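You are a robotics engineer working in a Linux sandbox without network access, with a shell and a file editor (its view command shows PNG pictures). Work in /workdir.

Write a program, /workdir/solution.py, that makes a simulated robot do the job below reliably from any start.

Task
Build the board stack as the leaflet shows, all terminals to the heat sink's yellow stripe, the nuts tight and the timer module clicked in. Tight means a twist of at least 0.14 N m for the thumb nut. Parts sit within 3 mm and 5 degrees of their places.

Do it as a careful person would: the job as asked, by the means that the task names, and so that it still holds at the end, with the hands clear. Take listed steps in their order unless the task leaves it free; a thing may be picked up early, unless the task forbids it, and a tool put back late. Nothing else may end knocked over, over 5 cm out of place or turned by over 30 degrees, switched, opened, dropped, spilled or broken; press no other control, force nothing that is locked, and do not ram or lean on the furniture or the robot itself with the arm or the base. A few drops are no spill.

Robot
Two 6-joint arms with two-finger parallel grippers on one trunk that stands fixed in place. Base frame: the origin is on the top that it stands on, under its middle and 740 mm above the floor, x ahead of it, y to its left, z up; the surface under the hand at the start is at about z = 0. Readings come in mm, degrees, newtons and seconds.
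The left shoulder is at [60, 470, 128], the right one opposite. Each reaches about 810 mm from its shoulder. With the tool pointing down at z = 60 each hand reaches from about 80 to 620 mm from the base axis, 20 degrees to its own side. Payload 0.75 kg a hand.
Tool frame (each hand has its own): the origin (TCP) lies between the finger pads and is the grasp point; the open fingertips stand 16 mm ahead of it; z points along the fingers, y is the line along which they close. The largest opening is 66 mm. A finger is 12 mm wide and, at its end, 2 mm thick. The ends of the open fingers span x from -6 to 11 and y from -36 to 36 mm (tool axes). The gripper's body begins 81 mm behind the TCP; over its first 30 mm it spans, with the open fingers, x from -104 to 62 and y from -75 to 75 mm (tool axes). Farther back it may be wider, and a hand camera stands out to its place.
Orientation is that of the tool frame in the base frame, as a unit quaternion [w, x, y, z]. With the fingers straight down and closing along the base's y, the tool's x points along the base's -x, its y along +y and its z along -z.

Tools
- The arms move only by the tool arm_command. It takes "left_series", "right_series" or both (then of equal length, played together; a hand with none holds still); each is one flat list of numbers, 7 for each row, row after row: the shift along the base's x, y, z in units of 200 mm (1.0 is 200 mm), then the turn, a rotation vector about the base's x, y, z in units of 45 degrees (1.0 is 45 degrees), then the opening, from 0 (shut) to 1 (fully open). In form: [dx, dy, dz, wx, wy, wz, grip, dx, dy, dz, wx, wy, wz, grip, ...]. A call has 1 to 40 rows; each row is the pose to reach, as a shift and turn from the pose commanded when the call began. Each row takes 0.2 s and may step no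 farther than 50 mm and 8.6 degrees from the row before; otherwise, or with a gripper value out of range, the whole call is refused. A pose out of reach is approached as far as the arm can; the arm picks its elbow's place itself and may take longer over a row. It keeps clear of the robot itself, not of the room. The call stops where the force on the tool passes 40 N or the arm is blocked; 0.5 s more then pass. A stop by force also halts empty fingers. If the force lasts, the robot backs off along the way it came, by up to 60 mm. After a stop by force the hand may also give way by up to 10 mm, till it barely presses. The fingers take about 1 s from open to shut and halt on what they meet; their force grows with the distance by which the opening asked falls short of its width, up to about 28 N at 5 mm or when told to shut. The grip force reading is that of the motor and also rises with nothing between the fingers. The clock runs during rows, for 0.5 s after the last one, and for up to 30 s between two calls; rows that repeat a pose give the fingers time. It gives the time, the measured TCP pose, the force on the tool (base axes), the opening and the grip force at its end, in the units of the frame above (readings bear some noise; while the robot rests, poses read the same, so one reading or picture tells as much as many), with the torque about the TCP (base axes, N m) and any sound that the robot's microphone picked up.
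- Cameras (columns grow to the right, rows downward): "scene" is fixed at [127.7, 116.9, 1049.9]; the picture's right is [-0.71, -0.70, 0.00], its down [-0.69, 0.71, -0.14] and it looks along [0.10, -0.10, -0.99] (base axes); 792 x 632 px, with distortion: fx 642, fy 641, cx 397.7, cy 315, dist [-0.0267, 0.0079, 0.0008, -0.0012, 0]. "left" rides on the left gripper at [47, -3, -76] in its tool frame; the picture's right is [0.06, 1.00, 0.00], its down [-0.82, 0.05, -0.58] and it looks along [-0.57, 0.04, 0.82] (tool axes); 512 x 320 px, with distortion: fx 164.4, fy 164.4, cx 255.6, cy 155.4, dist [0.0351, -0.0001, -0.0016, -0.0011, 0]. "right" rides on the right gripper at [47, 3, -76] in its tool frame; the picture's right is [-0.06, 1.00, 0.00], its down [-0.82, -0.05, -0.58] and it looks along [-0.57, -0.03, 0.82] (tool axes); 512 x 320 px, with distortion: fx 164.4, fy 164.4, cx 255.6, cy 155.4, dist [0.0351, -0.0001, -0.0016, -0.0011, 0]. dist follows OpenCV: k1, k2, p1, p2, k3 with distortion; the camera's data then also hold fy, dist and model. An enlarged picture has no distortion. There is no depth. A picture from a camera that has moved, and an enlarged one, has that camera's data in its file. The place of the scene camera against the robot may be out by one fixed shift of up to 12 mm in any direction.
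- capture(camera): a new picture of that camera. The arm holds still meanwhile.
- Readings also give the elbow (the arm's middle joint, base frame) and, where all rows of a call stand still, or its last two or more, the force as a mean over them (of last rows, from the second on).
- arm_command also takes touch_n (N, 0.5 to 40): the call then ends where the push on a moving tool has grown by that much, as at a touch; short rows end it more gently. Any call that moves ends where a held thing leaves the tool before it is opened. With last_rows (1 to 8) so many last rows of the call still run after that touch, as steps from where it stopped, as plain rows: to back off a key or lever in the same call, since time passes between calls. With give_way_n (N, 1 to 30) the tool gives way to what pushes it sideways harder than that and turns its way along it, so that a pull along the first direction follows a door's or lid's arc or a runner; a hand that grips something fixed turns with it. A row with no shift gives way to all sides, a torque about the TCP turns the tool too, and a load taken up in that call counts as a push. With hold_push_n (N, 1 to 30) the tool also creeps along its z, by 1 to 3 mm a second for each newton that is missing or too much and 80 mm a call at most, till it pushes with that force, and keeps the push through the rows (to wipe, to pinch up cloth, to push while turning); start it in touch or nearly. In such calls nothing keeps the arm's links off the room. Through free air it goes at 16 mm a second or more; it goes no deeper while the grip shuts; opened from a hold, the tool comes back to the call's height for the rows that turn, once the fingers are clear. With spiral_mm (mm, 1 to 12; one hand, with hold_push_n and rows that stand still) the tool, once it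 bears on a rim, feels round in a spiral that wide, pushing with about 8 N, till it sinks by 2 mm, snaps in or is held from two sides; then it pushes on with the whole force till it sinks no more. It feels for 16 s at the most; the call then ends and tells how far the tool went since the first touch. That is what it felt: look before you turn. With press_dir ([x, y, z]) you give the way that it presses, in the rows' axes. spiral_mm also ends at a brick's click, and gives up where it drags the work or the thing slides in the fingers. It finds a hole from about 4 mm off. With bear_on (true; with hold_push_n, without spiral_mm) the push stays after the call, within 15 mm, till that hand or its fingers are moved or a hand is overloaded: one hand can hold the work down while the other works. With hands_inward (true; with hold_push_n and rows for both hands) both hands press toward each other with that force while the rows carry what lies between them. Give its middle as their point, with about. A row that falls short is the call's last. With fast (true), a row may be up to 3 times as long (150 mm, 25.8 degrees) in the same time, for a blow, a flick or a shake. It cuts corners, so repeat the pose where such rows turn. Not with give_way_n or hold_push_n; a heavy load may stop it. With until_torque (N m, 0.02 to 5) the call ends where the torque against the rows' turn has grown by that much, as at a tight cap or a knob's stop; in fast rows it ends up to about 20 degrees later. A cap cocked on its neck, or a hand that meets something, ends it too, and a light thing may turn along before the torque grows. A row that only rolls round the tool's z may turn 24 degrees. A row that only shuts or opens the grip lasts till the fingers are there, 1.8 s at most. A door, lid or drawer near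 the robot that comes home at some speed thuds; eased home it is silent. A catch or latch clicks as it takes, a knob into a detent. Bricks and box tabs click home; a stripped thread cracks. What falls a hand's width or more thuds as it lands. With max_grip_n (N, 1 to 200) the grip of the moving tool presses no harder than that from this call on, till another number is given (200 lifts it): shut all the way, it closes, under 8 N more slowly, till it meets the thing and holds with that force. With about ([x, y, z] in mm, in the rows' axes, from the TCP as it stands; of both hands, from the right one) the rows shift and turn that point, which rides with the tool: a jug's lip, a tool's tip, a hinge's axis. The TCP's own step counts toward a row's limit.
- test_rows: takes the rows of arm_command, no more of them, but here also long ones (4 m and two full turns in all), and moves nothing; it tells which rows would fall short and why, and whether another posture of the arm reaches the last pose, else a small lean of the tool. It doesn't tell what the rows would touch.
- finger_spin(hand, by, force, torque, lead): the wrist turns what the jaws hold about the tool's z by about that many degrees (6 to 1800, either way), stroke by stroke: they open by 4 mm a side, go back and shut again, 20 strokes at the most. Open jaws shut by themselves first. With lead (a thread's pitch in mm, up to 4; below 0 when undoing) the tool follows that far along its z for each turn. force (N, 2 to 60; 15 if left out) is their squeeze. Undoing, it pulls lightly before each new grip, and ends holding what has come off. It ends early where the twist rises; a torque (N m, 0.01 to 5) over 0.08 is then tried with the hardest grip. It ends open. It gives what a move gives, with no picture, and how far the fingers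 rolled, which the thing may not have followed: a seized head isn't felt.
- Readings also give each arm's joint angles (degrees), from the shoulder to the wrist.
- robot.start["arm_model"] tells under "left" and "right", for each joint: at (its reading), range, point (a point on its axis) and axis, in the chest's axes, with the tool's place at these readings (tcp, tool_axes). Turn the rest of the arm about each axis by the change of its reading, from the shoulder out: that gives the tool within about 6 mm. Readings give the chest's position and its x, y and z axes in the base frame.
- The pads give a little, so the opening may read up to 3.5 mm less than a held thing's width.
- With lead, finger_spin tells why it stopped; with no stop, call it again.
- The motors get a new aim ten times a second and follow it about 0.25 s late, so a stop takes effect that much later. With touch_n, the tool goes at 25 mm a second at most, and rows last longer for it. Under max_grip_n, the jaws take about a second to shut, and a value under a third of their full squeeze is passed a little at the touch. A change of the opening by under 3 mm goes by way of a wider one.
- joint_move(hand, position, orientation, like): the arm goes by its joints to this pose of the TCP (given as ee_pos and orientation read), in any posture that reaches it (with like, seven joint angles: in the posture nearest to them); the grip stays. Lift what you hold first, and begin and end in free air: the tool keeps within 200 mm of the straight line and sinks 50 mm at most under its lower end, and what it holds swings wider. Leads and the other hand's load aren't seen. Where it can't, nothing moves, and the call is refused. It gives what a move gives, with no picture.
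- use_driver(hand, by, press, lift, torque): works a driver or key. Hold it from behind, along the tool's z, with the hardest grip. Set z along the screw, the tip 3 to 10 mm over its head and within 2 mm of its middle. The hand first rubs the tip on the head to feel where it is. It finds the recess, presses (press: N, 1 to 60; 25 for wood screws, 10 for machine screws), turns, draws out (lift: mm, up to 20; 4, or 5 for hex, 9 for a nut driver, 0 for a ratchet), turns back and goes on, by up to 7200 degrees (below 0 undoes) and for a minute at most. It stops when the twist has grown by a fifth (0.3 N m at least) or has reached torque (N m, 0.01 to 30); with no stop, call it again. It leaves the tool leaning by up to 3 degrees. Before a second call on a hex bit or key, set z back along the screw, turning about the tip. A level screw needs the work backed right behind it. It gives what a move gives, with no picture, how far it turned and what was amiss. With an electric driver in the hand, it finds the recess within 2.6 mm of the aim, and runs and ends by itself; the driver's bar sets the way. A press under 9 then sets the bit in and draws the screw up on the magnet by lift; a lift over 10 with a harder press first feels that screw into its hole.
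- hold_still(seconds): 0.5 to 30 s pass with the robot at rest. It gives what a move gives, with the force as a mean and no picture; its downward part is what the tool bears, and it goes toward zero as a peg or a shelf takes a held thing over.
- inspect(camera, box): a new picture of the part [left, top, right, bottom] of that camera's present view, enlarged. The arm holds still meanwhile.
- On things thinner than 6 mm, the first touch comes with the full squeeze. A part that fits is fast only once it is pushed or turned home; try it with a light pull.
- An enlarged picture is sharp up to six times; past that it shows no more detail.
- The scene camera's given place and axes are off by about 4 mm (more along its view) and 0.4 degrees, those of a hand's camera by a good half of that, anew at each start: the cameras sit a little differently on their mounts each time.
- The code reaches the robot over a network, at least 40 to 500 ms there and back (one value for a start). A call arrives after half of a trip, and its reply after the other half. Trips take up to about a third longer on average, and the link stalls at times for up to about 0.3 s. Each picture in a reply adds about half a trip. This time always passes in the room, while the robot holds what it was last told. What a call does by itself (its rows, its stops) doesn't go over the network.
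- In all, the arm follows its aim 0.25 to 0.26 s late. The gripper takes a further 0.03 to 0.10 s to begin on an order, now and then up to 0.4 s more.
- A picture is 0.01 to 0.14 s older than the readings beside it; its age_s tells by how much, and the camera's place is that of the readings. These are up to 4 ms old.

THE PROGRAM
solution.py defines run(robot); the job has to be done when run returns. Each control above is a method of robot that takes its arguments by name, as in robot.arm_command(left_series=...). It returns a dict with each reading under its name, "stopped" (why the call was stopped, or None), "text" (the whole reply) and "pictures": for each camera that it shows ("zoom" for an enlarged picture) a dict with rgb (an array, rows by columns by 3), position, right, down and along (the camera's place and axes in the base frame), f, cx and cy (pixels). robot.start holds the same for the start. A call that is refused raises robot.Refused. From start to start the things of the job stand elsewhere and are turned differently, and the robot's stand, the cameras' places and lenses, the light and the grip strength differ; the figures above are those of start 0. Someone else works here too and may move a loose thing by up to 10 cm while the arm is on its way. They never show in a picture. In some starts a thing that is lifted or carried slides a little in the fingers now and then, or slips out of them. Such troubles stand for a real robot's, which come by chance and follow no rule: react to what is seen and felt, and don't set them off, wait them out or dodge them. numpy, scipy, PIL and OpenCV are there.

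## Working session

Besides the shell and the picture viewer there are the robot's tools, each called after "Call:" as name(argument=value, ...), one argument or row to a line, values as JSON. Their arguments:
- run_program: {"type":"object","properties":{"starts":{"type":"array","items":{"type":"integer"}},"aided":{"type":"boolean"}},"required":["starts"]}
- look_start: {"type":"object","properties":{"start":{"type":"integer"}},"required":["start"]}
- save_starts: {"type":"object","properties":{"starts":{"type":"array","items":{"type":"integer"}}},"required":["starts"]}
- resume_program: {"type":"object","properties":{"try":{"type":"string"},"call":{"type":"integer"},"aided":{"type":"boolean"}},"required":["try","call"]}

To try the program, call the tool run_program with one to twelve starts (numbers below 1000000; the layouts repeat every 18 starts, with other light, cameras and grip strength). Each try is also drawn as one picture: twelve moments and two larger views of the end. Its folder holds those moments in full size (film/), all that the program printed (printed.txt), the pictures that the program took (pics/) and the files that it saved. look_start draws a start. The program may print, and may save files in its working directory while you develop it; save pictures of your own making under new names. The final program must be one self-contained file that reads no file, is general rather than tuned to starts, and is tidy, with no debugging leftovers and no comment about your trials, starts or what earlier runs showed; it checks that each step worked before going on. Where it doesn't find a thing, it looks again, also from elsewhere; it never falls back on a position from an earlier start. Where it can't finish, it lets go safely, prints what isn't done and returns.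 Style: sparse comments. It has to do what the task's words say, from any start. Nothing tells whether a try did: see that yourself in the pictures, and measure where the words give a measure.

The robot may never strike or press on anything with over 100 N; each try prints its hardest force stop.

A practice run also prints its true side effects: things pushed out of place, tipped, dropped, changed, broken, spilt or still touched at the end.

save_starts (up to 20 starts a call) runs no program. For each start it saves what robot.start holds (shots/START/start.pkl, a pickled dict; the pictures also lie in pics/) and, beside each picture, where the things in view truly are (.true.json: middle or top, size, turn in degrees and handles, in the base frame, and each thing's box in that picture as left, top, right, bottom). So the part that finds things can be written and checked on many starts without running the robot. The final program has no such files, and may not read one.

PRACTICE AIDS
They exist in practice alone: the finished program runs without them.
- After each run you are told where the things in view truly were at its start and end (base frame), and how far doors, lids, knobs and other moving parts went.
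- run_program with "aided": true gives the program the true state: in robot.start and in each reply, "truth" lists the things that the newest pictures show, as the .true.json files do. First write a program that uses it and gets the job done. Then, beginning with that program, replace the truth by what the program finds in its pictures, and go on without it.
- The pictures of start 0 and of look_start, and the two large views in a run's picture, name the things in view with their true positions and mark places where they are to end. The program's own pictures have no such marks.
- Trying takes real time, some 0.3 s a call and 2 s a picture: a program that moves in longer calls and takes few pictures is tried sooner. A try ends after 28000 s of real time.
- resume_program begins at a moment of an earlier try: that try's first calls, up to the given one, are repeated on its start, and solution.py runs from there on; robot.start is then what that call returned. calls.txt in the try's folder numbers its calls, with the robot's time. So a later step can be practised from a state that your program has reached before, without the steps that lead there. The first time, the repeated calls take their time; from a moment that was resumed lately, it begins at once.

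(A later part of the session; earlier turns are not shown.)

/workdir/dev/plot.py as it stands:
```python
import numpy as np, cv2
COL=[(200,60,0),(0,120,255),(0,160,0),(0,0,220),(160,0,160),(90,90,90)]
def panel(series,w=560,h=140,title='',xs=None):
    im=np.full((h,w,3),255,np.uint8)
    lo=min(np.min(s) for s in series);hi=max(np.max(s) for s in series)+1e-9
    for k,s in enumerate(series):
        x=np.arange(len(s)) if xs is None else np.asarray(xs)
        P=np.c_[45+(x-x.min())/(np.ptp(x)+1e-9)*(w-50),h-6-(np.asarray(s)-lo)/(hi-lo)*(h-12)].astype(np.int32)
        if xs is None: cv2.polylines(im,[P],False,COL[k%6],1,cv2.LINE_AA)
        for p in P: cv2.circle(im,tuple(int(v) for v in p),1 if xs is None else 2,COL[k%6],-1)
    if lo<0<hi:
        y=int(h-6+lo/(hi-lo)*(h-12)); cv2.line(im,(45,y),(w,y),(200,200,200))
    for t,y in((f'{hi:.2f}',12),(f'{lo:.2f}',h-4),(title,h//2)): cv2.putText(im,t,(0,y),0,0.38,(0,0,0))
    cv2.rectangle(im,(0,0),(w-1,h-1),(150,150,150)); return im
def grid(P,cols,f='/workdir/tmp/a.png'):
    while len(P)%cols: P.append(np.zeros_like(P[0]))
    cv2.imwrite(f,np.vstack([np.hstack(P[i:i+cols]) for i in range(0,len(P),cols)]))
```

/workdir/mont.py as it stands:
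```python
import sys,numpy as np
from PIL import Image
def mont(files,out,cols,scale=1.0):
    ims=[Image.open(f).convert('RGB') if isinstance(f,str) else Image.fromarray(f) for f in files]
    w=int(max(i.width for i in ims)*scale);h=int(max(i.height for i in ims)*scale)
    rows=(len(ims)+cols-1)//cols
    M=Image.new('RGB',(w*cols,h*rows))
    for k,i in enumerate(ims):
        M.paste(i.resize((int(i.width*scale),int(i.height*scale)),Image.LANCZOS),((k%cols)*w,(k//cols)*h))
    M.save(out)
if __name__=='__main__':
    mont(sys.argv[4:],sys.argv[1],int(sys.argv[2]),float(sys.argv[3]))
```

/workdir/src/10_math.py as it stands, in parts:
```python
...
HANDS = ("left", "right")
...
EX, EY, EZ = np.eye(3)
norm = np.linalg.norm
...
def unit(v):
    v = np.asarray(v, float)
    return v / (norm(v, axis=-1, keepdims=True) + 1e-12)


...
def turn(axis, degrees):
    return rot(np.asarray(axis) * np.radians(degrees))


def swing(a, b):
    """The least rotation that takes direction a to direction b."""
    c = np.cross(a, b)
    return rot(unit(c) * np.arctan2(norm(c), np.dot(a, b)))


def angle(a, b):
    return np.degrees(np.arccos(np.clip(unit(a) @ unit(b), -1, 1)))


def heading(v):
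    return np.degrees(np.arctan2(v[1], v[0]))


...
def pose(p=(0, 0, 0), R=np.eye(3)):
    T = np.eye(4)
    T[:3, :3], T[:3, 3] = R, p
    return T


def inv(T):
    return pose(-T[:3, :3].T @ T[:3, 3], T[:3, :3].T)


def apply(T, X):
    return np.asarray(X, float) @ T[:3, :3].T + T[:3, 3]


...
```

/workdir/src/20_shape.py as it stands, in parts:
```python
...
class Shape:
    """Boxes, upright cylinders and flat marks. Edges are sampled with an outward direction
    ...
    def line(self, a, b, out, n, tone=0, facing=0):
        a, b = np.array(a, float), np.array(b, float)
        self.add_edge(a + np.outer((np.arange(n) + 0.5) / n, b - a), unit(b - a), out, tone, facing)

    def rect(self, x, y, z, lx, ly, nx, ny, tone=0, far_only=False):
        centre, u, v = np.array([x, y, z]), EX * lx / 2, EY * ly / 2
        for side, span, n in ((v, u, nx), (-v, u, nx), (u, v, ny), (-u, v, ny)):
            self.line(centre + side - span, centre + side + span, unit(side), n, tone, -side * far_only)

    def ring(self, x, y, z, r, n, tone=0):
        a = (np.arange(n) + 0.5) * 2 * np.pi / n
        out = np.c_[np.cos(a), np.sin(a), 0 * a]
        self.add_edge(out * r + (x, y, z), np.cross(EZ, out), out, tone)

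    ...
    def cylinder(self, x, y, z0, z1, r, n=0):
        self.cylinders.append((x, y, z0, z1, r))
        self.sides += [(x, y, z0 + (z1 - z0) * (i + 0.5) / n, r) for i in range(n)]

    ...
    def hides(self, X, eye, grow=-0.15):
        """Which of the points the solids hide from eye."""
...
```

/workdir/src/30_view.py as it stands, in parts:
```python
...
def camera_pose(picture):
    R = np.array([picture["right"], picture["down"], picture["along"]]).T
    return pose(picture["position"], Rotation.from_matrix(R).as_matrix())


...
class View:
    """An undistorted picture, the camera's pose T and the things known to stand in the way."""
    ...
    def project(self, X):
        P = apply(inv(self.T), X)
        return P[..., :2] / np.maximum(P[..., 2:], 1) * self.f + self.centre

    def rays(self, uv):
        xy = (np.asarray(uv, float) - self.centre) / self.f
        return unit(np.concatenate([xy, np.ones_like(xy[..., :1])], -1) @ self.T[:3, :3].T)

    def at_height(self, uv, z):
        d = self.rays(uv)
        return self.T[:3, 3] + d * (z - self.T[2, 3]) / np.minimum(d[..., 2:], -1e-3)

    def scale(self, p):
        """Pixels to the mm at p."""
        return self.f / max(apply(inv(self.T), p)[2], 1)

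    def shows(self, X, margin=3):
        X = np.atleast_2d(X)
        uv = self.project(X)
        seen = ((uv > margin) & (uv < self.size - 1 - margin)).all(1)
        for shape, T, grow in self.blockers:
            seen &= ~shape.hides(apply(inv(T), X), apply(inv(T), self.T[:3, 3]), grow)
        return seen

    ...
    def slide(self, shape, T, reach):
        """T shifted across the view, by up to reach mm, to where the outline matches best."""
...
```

```bash
cd /workdir; cat > src/25_parts.py <<'E'
# The heat sink's frame lies on the table, x along it, the yellow stripe towards -y. A board's
# frame lies in its upper face, the terminals towards -y. Small parts have theirs in the middle.
STUDS = [(-63, 22), (-63, -22), (63, 22), (63, -22)]
SINK_TOP, STANDOFF_TOP, STUD_TOP = 23.5, 29.5, 93.0
PCB, SPACER_LENGTH, NUT_LENGTH = 2.0, 24.0, 14.0
SOCKET_Y, SOCKET_DEPTH = 12.0, 7.0
BOARDS = ("tan board", "green board", "blue board")
FINGERTIP = np.array([2.7, 0.0, 16.0])
LEAFLET_LEAN = 31.5


def sink_shape():
    s = Shape()
    s.box(0, 0, 0, 3, 200, 110)
    s.rect(0, 0, 0.3, 200, 110, 24, 14, -1)
    s.rect(0, 0, 3, 200, 110, 24, 14, -1, far_only=True)
    s.box(0, 0, 3, SINK_TOP, 155.7, 73.5)
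    s.rect(0, 0, SINK_TOP, 155.7, 73.5, 24, 12, 1)
    s.rect(0, -33.3, SINK_TOP, 99.7, 6.5, 16, 3)
    for x, y in STUDS:
        s.box(np.sign(x) * 74, np.sign(y) * 33, 3, 12, 28, 28)
        s.cylinder(x, y, SINK_TOP, STANDOFF_TOP, 5.5)
        s.cylinder(x, y, STANDOFF_TOP, STUD_TOP - 1, 2.8, 20)
    return s


def board_shape(*fittings):
    s = Shape()
    s.box(0, 0, -PCB, 0, 140, 58)
    s.rect(0, 0, 0, 140, 58, 22, 10, far_only=True)
    s.rect(0, 0, -PCB, 140, 58, 22, 10)
    s.rect(-21, -8.5, 0, 50.3, 5.7, 10, 2, 1)
    s.rect(25, -7.7, 1, 22, 7.5, 5, 2, -1)
    for x, y in STUDS:
        s.ring(x, y, 0, 6.05, 14, 1)
        s.ring(x, y, 0, 3.45, 10)
    for x in (-23.5, 23.5):
        s.box(x, -20.3, 0, 11.7, 41.2, 12.6)
        s.rect(x, -20.3, 11.7, 41.2, 12.6, 8, 3)
    for x, fitting in zip((-32, 0, 32), fittings):
        if fitting == "coil":
            s.cylinder(x, 12, 0, 15, 13)
        elif fitting == "relay":
            s.box(x, 12, 0, 15.7, 21.9, 21.9)
            s.rect(x, 12, 15.7, 21.9, 21.9, 5, 5, 1)
        else:
            s.box(x, SOCKET_Y, 0, SOCKET_DEPTH, 25, 19)
            s.rect(x, SOCKET_Y, SOCKET_DEPTH, 25, 19, 6, 5)
            s.rect(x, 4, SOCKET_DEPTH, 10.2, 2.9, 5, 2, 1)
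    return s


def spacer_shape():
    s = Shape()
    s.cylinder(0, 0, -12, 12, 6, 12)
    for z in (-12, 12):
        s.ring(0, 0, z, 6, 28)
        s.ring(0, 0, z, 4.04, 18, -1)
    return s


def nut_shape():
    s = Shape()
    s.cylinder(0, 0, -3, 7, 9.8, 6)
    s.cylinder(0, 0, -7, -3, 6.5, 3)
    for z, r, n, tone in ((7, 9.7, 40, 0), (-3, 9.7, 40, 0), (-7, 6.5, 28, 0), (7, 3.3, 18, -1), (-7, 3.3, 18, -1)):
        s.ring(0, 0, z, r, n, tone)
    return s


def timer_shape():
    s = Shape()
    s.box(0, 0, -7, 14, 26, 20, 7)
    s.rect(0, 0, 14, 26, 20, 12, 10)
    s.rect(0, 0, -7, 26, 20, 12, 10)
    s.rect(0, -8.5, 14.1, 10, 3.6, 6, 3)
    s.box(0, 0, -14, -7, 17, 10)
    return s


def fingertips_shape(gap):
    s = Shape()
    for side in (-1, 1):
        tip = FINGERTIP + side * gap / 2 * EY
        near, far, inward = tip + 5.05 * EX, tip - 5.05 * EX, -side * EY
        s.line(far, near, inward, 12, -1)
        s.line(near + side * 1.3 * EY, near + (6.8, side * 9.9, -20), EZ, 14, -1)
        s.line(far, far + (-6.8, side * 2.1, -20), inward, 14, -1)
    return s


def fingers_shape(gap):
    s = Shape()
    for side, back in itertools.product((-1, 1), range(0, 80, 4)):
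        inner, outer = gap / 2 + 0.1 * back, gap / 2 + min(3 + 0.43 * back, 27)
        s.box(FINGERTIP[0], side * (inner + outer) / 2, 12 - back, 16 - back,
              min(13 + 0.68 * back, 58), outer - inner)
    return s


def gripper_balls(gap):
    """Rows of x, y, z and radius that cover the gripper."""
    balls = [(53, 0, -79, 15), (35, 0, -84, 9), (-50, 0, -135, 16)]
    for back in (0.8, 3, 6, 10, 15, 21, 28, 36, 45, 55, 66):
        inner, outer = 0.1 * back, min(1.4 + 0.43 * back, 27)
        r = (outer - inner) / 2
        for side, across in itertools.product((-1, 1), (-1, 0, 1)):
            balls.append((FINGERTIP[0] + across * (5 + 0.36 * back - 0.7 * r),
                          side * (gap / 2 + inner + r), 16 - back, r))
    balls += [(x, y, -97, 18) for x in (-10, 12) for y in range(-63, 64, 18)]
    balls += [(x, y, z, 21) for x, z in ((-80, -135), (-97, -124)) for y in (-10, 10)]
    balls += [(0, 0, z, 38) for z in (-135, -170, -205)]
    return np.array(balls, float)


def leaflet_shape():
    """The sheet, in a frame at the middle of its foot with z up the page."""
    s = Shape()
    s.box(5, 0, 0, 300, 10, 424)
    return s


class Kind:
    """A sort of part. grip: where the fingertips close on it. size: its box about the origin."""

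    def __init__(self, name, shape, low, high, grip, width, opening):
        self.name, self.shape, self.width, self.opening = name, shape, width, opening
        self.grip, self.foot = np.array(grip, float), -low[2]
        self.corners = np.array(list(itertools.product(*zip(low, high))), float)
        self.is_board, self.is_round = name in BOARDS, name in ("spacer", "nut")
        grid = np.array(list(itertools.product(*(np.linspace(a, b, 2 + int((b - a) / 10))
                                                 for a, b in zip(low, high)))))
        if self.is_round:
            grid[:, :2] = unit(grid[:, :2]) * high[0]
        self.balls = np.c_[grid, np.zeros(len(grid))]


def board_kind(name, fittings, far_face, height):
    return Kind(name, board_shape(*fittings), (-70, -29, -PCB), (70, 29, 16),
                (0, (far_face - 26.6) / 2, height), far_face + 26.6, 66)


TAN = board_kind(BOARDS[0], ("coil", "coil", "coil"), 25, 4.0)
GREEN = board_kind(BOARDS[1], ("coil", "relay", "coil"), 23, 4.0)
BLUE = board_kind(BOARDS[2], ("relay", "socket", "relay"), 21.5, 2.3)
SPACER = Kind("spacer", spacer_shape(), (-6, -6, -12), (6, 6, 12), (0, 0, -1), 12, 28)
NUT = Kind("nut", nut_shape(), (-10, -10, -7), (10, 10, 7), (0, 0, 0), 20, 34)
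TIMER = Kind("timer", timer_shape(), (-13, -10, -14), (13, 10, 14), (0, 0, 2), 20, 42)


class Part:
    def __init__(self, kind, T, fitted=False):
        self.kind, self.T, self.fitted = kind, T, fitted
        self.failures = 0

    @property
    def p(self):
        return self.T[:3, 3]


E
cat > src/35_spot.py <<'E'
# ---------------------------------------------------------------- finding things

def straightened(picture):
    K = np.array([[picture["f"], 0, picture["cx"]], [0, picture["f"], picture["cy"]], [0, 0, 1]])
    lens = K.copy()
    lens[1, 1] = picture.get("fy", picture["f"])
    dist = np.array(picture.get("dist", np.zeros(5)), float)
    return {**picture, "rgb": cv2.undistort(np.asarray(picture["rgb"]), lens, dist, None, K)}


def grid_points(xs, ys, z=0.0):
    return np.stack(np.meshgrid(xs, ys, [z]), -1).reshape(-1, 3).astype(float)


def table_colour(views):
    """The commonest light, greyish colour where the views meet the table."""
    X = grid_points(np.arange(40, 420, 6), np.arange(-420, 420, 6))
    rgb = np.vstack([v.rgb[tuple(v.project(X[v.shows(X)]).astype(int).T[::-1])] for v in views]) + 1.0
    hue = np.log(rgb[:, ::2] / rgb[:, 1:2])
    keep = (rgb[:, 1] > 0.6 * np.percentile(rgb[:, 1], 90)) & (np.abs(hue) < 0.35).all(1)
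    rgb, hue = rgb[keep], hue[keep]
    centre = np.median(hue[hue[:, 0] <= np.percentile(hue[:, 0], 60)], 0)
    for _ in range(4):
        near = norm(hue - centre, axis=1) < 0.05
        centre = hue[near].mean(0)
    return np.median(rgb[near], 0)


class Blob:
    """A patch of a mask: its middle at a given height, and its size (mm) across the view."""

    def __init__(self, view, pixels, z):
        self.pixels = pixels
        self.p = view.at_height(pixels.mean(0), z)
        ray = self.p - view.T[:3, 3]
        flat = (view.rays(pixels) * norm(ray) @ swing(EZ, unit(ray) + 1e-6))[:, :2]
        self.area = len(pixels) / view.scale(self.p) ** 2 * (unit(ray) @ view.T[:3, 2])
        self.width, self.length = np.sort(cv2.minAreaRect(flat.astype(np.float32))[1]) + 1 / view.scale(self.p)
        centre, (u, v), yaw = cv2.minAreaRect(view.at_height(pixels, z)[:, :2].astype(np.float32))
        self.footprint = pose([*centre, z], turn(EZ, yaw + 90 * (u < v)))
        self.span = max(u, v), min(u, v)
        self.whole = (pixels.min(0) > 0).all() and (pixels.max(0) < view.size - 1).all()


class Colours:
    """A view's colours against the table's: red and blue as log ratios to green, and lightness."""

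    def __init__(self, view, table):
        self.view = view
        level = np.log((cv2.GaussianBlur(view.rgb.astype(np.float32), (0, 0), 0.6) / table + 0.04) / 1.04)
        level = level.astype(np.float32)
        self.red, self.blue = level[..., 0] - level[..., 1], level[..., 2] - level[..., 1]
        self.light = level.max(2)
        self.grain = float(np.clip(view.scale(view.at_height(view.size / 2, 0)), 0.4, 12))
        red, blue, light = self.red, self.blue, self.light
        self.bare = (np.abs(red) < 0.05) & (np.abs(blue) < 0.1) & (light > -0.5)
        self.dark = (light < -0.55) & (np.hypot(red, blue) < 0.22)
        self.yellow = (blue < -0.55) & (red > 0.05) & (red < 0.42) & (light > -0.25)
        self.gleam = light - self.background(light)
        self.pale = (red - self.background(red) > 0.035) & (red < 0.17) & (np.abs(blue + 0.04) < 0.12) & (self.gleam > -0.15)

    def background(self, channel):
        size = (int(70 * self.grain) | 1,) * 2
        weight = self.bare.astype(np.float32)
        return cv2.blur(channel * weight, size) / (cv2.blur(weight, size) + 0.01)

    def share(self, mask, X):
        """Which of the points show the mask; nan where they are out of sight."""
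        seen = self.view.shows(X)
        out = np.full(len(X), np.nan)
        out[seen] = mask[tuple(np.round(self.view.project(X[seen])).astype(int).T[::-1])]
        return out

    def blobs(self, mask, z, close=0.0, least=20):
        mask = mask.astype(np.uint8)
        for operation, mm in ((cv2.MORPH_OPEN, 0.8), (cv2.MORPH_CLOSE, close)):
            k = int(mm * self.grain) | 1
            mask = cv2.morphologyEx(mask, operation, cv2.getStructuringElement(cv2.MORPH_ELLIPSE, (k, k)))
        count, labels, stats, _ = cv2.connectedComponentsWithStats(mask)
        return [Blob(self.view, np.argwhere(labels == i)[:, ::-1], z) for i in range(1, count)
                if stats[i, cv2.CC_STAT_AREA] > max(6, 0.3 * least * self.grain ** 2)]

    def stripes(self):
        return [b.footprint for b in self.blobs(self.yellow | (self.blue < -0.3) & (self.red > 0.05) & (self.light > -0.1), SINK_TOP, 7)
                if 60 < b.span[0] < 125 and b.span[1] < 20]

    def parts(self, possible):
        """Rough guesses at the parts in view, at places for which possible(p) holds."""
        red, blue, light = self.red, self.blue, self.light
        masks = {TAN: (red > 0.14) & (blue < -0.13) & (blue > -0.55) & (light > -0.9),
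                 GREEN: (red < -0.17) & (blue < -0.12) & (light > -1.1),
                 BLUE: (red < -0.12) & (blue > 0.33) & (light > -0.7)}
        found, covered = [], np.zeros(red.shape, np.uint8)
        for kind, mask in masks.items():
            blobs = [b for b in self.blobs(mask, 12, 6, 500)
                     if b.area > 700 and 45 < b.span[0] < 210 and 36 < b.span[1] < 125 and possible(b.p)]
            if blobs:
                best = max(blobs, key=lambda b: b.area)
                found.append(Part(kind, best.footprint))
                cv2.fillConvexPoly(covered, cv2.convexHull(best.pixels.astype(np.int32)), 1)
        covered = cv2.dilate(covered, np.ones((int(5 * self.grain) | 1,) * 2, np.uint8))
        brass = (blue < -0.36) & (red > 0.1) & (red < 0.45) & (light > -0.95)
        for kind, mask, area, length, width in ((TIMER, (red > 0.47) & (light > -0.45), (260, 1150), 48, 15),
                                                (NUT, brass, (130, 520), 31, 11),
                                                (SPACER, self.pale, (45, 430), 36, 7)):
            for b in self.blobs(mask, kind.foot + 2, 1.5, area[0]):
                u, v = b.pixels.T
                if not (area[0] < b.area < area[1] and b.length < length and b.width > width and b.whole):
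                    continue
                if covered[v, u].mean() > 0.6 or not possible(b.p):
                    continue
                if kind is SPACER and np.percentile(self.gleam[v, u], 90) < 0.1:
                    continue
                found.append(Part(kind, pose(b.p)))
                cv2.fillConvexPoly(covered, cv2.convexHull(b.pixels.astype(np.int32)), 1)
        return found


def find_sink(colours):
    """The best fit of the heat sink to a yellow stripe in view, or None."""
    shape, view, fits = sink_shape(), colours.view, []
    for stripe, flip, along in itertools.product(colours.stripes(), (0, 180), (-12, 0, 12)):
        T = stripe @ pose(R=turn(EZ, flip)) @ pose((along, 33.3, -SINK_TOP))
        fits.append(Fit([view], shape, T, (20, 20, 8, 2, 2, 6), 5, view.slide(shape, T, 8)))
    return max((f for f in fits if f.share > 0.5), key=lambda f: f.count, default=None)


def find_leaflet(all_colours, sink):
    """The pose of the leaflet: where a sheet's outline best parts pale from not pale."""
    lean = turn(EY, LEAFLET_LEAN)
    along, up = np.linspace(-200, 200, 21), np.linspace(10, 110, 6)
    inside = np.array([(0, y, 9) for y in along] + [(0, s * 202, z) for z in up for s in (-1, 1)]) @ lean.T
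    outside = inside + np.array([(-14, 0, -8)] * len(along) + [(0, s * 20, 0) for _ in up for s in (-1, 1)])
    feet = grid_points(np.arange(70, 330, 5), np.arange(-160, 161, 8)) + sink[:3, 3] * (1, 1, 0)
    best = -1, None
    for yaw in range(-15, 16, 3):
        R, score = turn(EZ, yaw), 0
        for c in all_colours:
            sheet = c.pale & (c.light > 0.05)
            a, b = (c.share(sheet, (feet[:, None] + X @ R.T).reshape(-1, 3)) for X in (inside, outside))
            score = score + np.nan_to_num(a - b).reshape(len(feet), -1).sum(1)
        if score.max() > best[0]:
            best = score.max(), pose(feet[score == score.max()].mean(0), R @ lean)
    return best[1]


def resting_poses(kind, guess):
    """The ways a part may lie near a rough guess, the likely ones first."""
    x, y, _ = guess[:3, 3]
    if kind.is_board:
        tilts = [(EZ, 0, 2), (EZ, 0, 16)] + [(a, s * d, 11) for a, d in ((EX, 15), (EY, 8)) for s in (-1, 1)]
        return [[pose((x, y, z), guess[:3, :3] @ turn(EZ, flip) @ turn(axis, tilt))
                 for flip in (0, 180) for axis, tilt, z in tilts]]

    def around(R, z, yaws):
        return [pose((x, y, z), turn(EZ, yaw) @ R) for yaw in yaws]

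    if kind is SPACER:
        return [around(np.eye(3), 13, [0]) + around(turn(EY, 90), 6, range(0, 180, 20))]
    if kind is NUT:
        return [around(np.eye(3), 8, [0]) + around(turn(EY, 180), 8, [0]), around(turn(EY, 90), 10, range(0, 360, 24))]
    sides = ((EX, 90, 10), (EX, -90, 10), (EY, 90, 13), (EY, -90, 13), (EX, 180, 14))
    return [around(np.eye(3), 14, range(0, 360, 20)),
            [T for axis, tilt, z in sides for T in around(turn(axis, tilt), z, range(0, 360, 30))]]


def mark_shows(colours, T):
    """Whether the timer's yellow mark is where this pose puts it."""
    X = np.array([(x, -8.5, 14.2) for x in (-3, 0, 3)] + [(0, -10.5, z) for z in (-3, 3, 9)])
    X = X[~TIMER.shape.hides(X, apply(inv(T), colours.view.T[:3, 3]))]
    seen = colours.share((colours.blue < -0.5) & (colours.red < 0.45), apply(T, X)) if len(X) else []
    return np.nansum(seen) >= 2


def fit_part(colours, kind, guess):
    """The best fit of a resting part near a rough guess, or None."""
    view, best = colours.view, None
    for poses in resting_poses(kind, guess):
        for T in poses:
            T = pose(view.at_height(view.project(guess[:3, 3]), T[2, 3]), T[:3, :3])
            spread = (15, 15, 10, 12, 12, 10) if kind.is_board else (8, 8, 4, 1, 1, 20)
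            fit = Fit([view], kind.shape, T, spread, 5 if kind.is_board else 2, view.slide(kind.shape, T, 9))
            if (best is None or fit.share > best.share) and (kind is not TIMER or mark_shows(colours, fit.T)):
                best = fit
        if best and best.share > 0.62:
            break
    return best if best and best.share > 0.5 and best.count > 25 else None


E
cat > tmp/det.py <<'E'
import sys,json,time; sys.path.insert(0,'/workdir/dev')
from tools import *
for i in range(18):
    s=pickle.load(open(f'/workdir/shots/{i}/start.pkl','rb'));p=straightened(s['pictures']['scene']);v=View(p,camera_pose(p))
    t0=time.time();c=Colours(v,table_colour([v]));f=find_sink(c)
    if f is None: print(i,'no sink');continue
    Lf=find_leaflet([c],f.T);sol=Shape();sol.cylinder(0,0,0,90,58)
    def poss(p): return -120<p[0]<640 and abs(p[1])<560 and not any(sh.hides(apply(inv(T),[p]),apply(inv(T),v.T[:3,3]),g)[0] for sh,T,g in((leaflet_shape(),Lf,6),(sink_shape(),f.T,3),(sol,np.eye(4),0)))
    P=c.parts(poss);th=json.load(open(f'/workdir/shots/{i}/pics/000_scene.true.json'))['things'];miss=[];nb=0
    for t in th:
        n={'spacer':'spacer','thumb nut':'nut','timer module':'timer'}.get(t['name']) or BOARDS[nb];nb+=t['name'][:2]=='st'
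        m=[q for q in P if q.kind.name==n and norm(q.p[:2]-t['centre'][:2])<(45 if q.kind.is_board else 32)]
        if m: P.remove(min(m,key=lambda q:norm(q.p[:2]-t['centre'][:2])))
        else: miss.append(n[:3]+('!' if 'box' in t else ''))
    print(i,f.T[:3,3].round(),round(heading(f.T[:3,0])),round(f.share,2),'leaf',(Lf[:2,3]-f.T[:2,3]).round(),round(heading(Lf[:3,1])-90),'miss',*miss,'extra',*[(q.kind.name[:3],*q.p[:2].astype(int).tolist()) for q in P],round(time.time()-t0,1))
L=pickle.load(open('/workdir/runs/006_start2/log.pkl','rb'));st=L[0][1];tc={}
for h in HANDS: p=straightened(st['pictures'][h]);tc[h]=table_colour([View(p,camera_pose(p))])
for e in L:
    if e[0]=='pic' and e[2] not in('grip','socket'):
        p=e[3]['pictures']['zoom'];c=Colours(View(p,camera_pose(p)),tc[e[1]]);t0=time.time();o=[]
        for q in c.parts(lambda p:True):
            f=fit_part(c,q.kind,q.T);o+=[q.kind.name[:3]]+([round(f.share,2),f.T[:3,3].round(),round(heading(f.T[:3,0])),round(angle(f.T[:3,2],EZ))] if f else [None])
        print(e[2],*o,round(time.time()-t0,1))
E
python3 tmp/det.py
```

```text
0 [359.  87.   1.] -90 0.61 leaf [180. -16.] 0 miss gre! blu! extra ('spa', 237, 351) 0.7
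1 [252.  35.  -2.] -90 0.9 leaf [180. -16.] 0 miss blu! extra ('spa', 216, 314) ('spa', 233, 246) ('spa', 79, 231) ('spa', 153, 36) 0.8
2 [355.  -7.  -4.] -90 0.84 leaf [175. -40.] 0 miss blu! extra ('spa', 201, 248) 0.8
3 [201. -22.  -4.] -90 0.89 leaf [140. 128.] 0 miss blu! spa spa! spa! spa! tim! extra ('spa', 163, 283) ('spa', -6, 124) 0.7
4 [207.  -2.  -0.] -90 0.91 leaf [152.  48.] -6 miss gre! extra ('spa', -11, 139) 0.8
5 [308.  39.   4.] -90 0.87 leaf [182. -24.] 3 miss blu! spa! extra ('blu', 244, 220) ('spa', 292, 320) ('spa', 473, -219) ('spa', 351, -322) ('spa', 367, -345) 1.2
6 [361.  82.  -6.] -90 0.95 leaf [170.  48.] 0 miss blu! spa! extra ('spa', 282, 497) ('spa', 329, 457) ('spa', 233, 345) 0.7
7 [254.  40. -11.] -90 0.9 leaf [160.   0.] 0 miss blu! spa extra ('spa', 368, 111) ('spa', 368, 48) ('spa', 349, -132) 0.8
8 [309. -63.  -2.] -90 0.88 leaf [185.   0.] -3 miss blu! spa! spa! spa! nut! nut! extra ('spa', 293, 211) ('spa', 289, 269) 0.9
9 [359.  -8.   5.] -90 0.8 leaf [180.  40.] -3 miss gre! spa spa extra 0.7
10 [357. -14.  -9.] -90 0.83 leaf [150.  16.] 0 miss tan! blu! nut! extra ('spa', 355, 326) ('spa', 326, 359) 0.8
11 [353. -12.  -2.] -90 0.91 leaf [178.   3.] 0 miss gre! blu! extra ('spa', 514, 320) ('spa', 371, 184) ('spa', 470, -28) 0.9
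12 [253. -10.  -6.] -90 0.9 leaf [168.  16.] 0 miss gre! blu! nut extra ('blu', 196, 219) ('spa', 545, 432) ('spa', 222, 314) 0.8
13 [253.  -6.   1.] -90 0.76 leaf [170. -24.] 0 miss tan! gre! blu! spa extra ('spa', 324, 313) ('spa', 153, 326) 0.5
14 [246.  96.  -1.] -90 0.74 leaf [240.  64.] 0 miss blu! extra ('tim', 465, 35) ('spa', 465, 65) ('spa', 466, 4) ('spa', 458, -73) 0.5
15 [307.  54.  -3.] -90 0.9 leaf [170.   8.] 3 miss blu! nut! extra ('spa', 420, -19) ('spa', 214, 106) ('spa', 255, 209) ('spa', 292, 262) 0.6
16 [252.  44.  -8.] -90 0.87 leaf [162. -72.] 0 miss tan! gre! extra 0.5
17 [345. -19.  -7.] -90 0.9 leaf [170.  -8.] 0 miss tan! blu! spa nut extra ('tan', 415, 261) ('spa', 456, 116) ('spa', 393, 120) 0.6
tan tan 0.94 [143. 256.   9.] 14 13 0.4
tan tan None 0.3
tan tan 0.84 [144. 255.   9.] 14 13 0.4
tan tan 0.82 [138. 261.   8.] 14 14 0.3
tan tan None spa None spa None 0.8
tan tan None 0.3
tan tan 0.91 [146. 257.   8.] 14 13 0.4
green gre 0.95 [179.  91.  -1.] -180 2 0.4
green gre 0.99 [181.  94.  -0.] -180 2 0.5
green gre 0.99 [176.  90.  -1.] -180 1 spa 0.52 [116.  74.   4.] -92 90 0.7
green gre 0.95 [178.  95.  -2.] 180 2 spa 0.56 [129.  74.   6.] 0 90 spa None 1.1
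green gre 0.93 [172.  92.  -1.] 180 2 0.6
green gre 0.96 [171.  92.  -1.] 180 1 spa None 0.8
green gre 0.95 [176.  90.  -1.] -180 2 0.6
blue blu None spa None 0.8
blue blu None spa None 0.7
blue nut 0.76 [332. 136.   6.] 0 0 0.1
blue blu None spa None spa 0.64 [264. 379.   6.] 57 90 1.0
blue blu None spa None spa None spa 0.6 [357. 300.  10.] 0 0 1.2
blue blu None spa None 0.7
blue blu 0.84 [325. 346.   8.] -38 7 0.5
spacer spa 0.96 [ 261. -230.   11.] 0 1 0.3
spacer spa 0.99 [ 261. -234.   13.] 0 0 0.3
spacer spa 0.87 [ 261. -232.   14.] 0 2 0.3
spacer spa 0.79 [ 260. -230.   15.] 0 1 0.4
lying spa 0.6 [ 458. -380.    7.] -101 91 0.3
lying spa 0.72 [ 454. -384.    9.] -100 91 0.3
lying spa 0.67 [ 459. -373.   10.] -98 90 0.4
lying spa 0.59 [ 455. -385.   10.] -99 90 0.4
nut nut 0.53 [ 311. -426.    4.] 0 0 0.6
nut nut 0.56 [ 311. -415.    6.] 0 0 0.6
nut nut 0.51 [ 313. -423.    5.] 0 1 0.6
nut nut 0.6 [ 313. -419.    8.] 0 1 0.6
timer tim 0.68 [ 119. -215.   10.] -9 2 0.6
timer tim None 2.3
timer 0.1
timer nut None 0.6
```

```bash
cd /workdir; ls -la . src dev tmp runs; wc -l src/*.py dev/*.py
```

```text
.:
total 52
drwxr-xr-x  9 agent agent 4096 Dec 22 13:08 .
drwxr-xr-x 22 root  root  4096 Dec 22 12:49 ..
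drwxr-xr-x  2 agent agent 4096 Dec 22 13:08 dev
-rw-r--r--  1 agent agent  585 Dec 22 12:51 mont.py
drwxr-xr-x  2 agent agent 4096 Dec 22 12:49 pics
drwxr-xr-x  7 agent agent 4096 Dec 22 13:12 runs
drwxr-xr-x 20 agent agent 4096 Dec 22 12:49 shots
-rw-r--r--  1 agent agent 8446 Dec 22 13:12 solution.py
drwxr-xr-x  2 agent agent 4096 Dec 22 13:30 src
drwxr-xr-x  3 agent agent 4096 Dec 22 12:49 start0
drwxr-xr-x  2 agent agent 4096 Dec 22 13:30 tmp

dev:
total 20
drwxr-xr-x 2 agent agent 4096 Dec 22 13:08 .
drwxr-xr-x 9 agent agent 4096 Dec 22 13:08 ..
-rw-r--r-- 1 agent agent 2623 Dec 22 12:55 base.py
-rw-r--r-- 1 agent agent 1074 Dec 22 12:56 plot.py
-rw-r--r-- 1 agent agent 2120 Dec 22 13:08 tools.py

runs:
total 28
drwxr-xr-x 7 agent agent 4096 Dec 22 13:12 .
drwxr-xr-x 9 agent agent 4096 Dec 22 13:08 ..
drwxr-xr-x 4 agent agent 4096 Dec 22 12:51 003_start2
drwxr-xr-x 4 agent agent 4096 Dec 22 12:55 004_start2
drwxr-xr-x 4 agent agent 4096 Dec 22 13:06 005_start2
drwxr-xr-x 4 agent agent 4096 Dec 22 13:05 005_start20
drwxr-xr-x 4 agent agent 4096 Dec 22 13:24 006_start2

src:
total 52
drwxr-xr-x 2 agent agent  4096 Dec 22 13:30 .
drwxr-xr-x 9 agent agent  4096 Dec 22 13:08 ..
-rw-r--r-- 1 agent agent  2010 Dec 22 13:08 10_math.py
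-rw-r--r-- 1 agent agent  4671 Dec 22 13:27 20_shape.py
-rw-r--r-- 1 agent agent  5976 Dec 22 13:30 25_parts.py
-rw-r--r-- 1 agent agent  6828 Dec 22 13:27 30_view.py
-rw-r--r-- 1 agent agent 10052 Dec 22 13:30 35_spot.py
-rw-r--r-- 1 agent agent  2118 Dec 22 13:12 40_kin.py

tmp:
total 11784
drwxr-xr-x 2 agent agent    4096 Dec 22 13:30 .
drwxr-xr-x 9 agent agent    4096 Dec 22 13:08 ..
-rw-r--r-- 1 agent agent   46646 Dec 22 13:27 a.png
-rw-r--r-- 1 agent agent     623 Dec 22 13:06 an.py
-rw-r--r-- 1 agent agent     813 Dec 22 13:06 an2.py
-rw-r--r-- 1 agent agent     769 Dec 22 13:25 an3.py
-rw-r--r-- 1 agent agent 1391589 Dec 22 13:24 b.png
-rw-r--r-- 1 agent agent    3545 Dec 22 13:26 bd.pkl
-rw-r--r-- 1 agent agent    1690 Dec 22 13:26 bd.py
-rw-r--r-- 1 agent agent    4021 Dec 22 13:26 bd2.py
-rw-r--r-- 1 agent agent    1830 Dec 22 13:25 col.py
-rw-r--r-- 1 agent agent    1934 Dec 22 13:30 det.py
-rw-r--r-- 1 agent agent    1468 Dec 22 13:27 fg.py
-rw-r--r-- 1 agent agent   64492 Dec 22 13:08 hs.pkl
-rw-r--r-- 1 agent agent    2349 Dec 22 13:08 hs.py
-rw-r--r-- 1 agent agent   64871 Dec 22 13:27 hs2.pkl
-rw-r--r-- 1 agent agent    2316 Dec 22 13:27 kin.py
-rw-r--r-- 1 agent agent    2339 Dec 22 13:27 kin2.py
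-rw-r--r-- 1 agent agent    1042 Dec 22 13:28 late.py
-rw-r--r-- 1 agent agent 3546999 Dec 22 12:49 m0.png
-rw-r--r-- 1 agent agent 3503305 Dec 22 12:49 m1.png
-rw-r--r-- 1 agent agent 3375334 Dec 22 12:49 m2.png
   93 src/10_math.py
   94 src/20_shape.py
  160 src/25_parts.py
  140 src/30_view.py
  189 src/35_spot.py
   42 src/40_kin.py
   52 dev/base.py
   17 dev/plot.py
   37 dev/tools.py
  824 total
```

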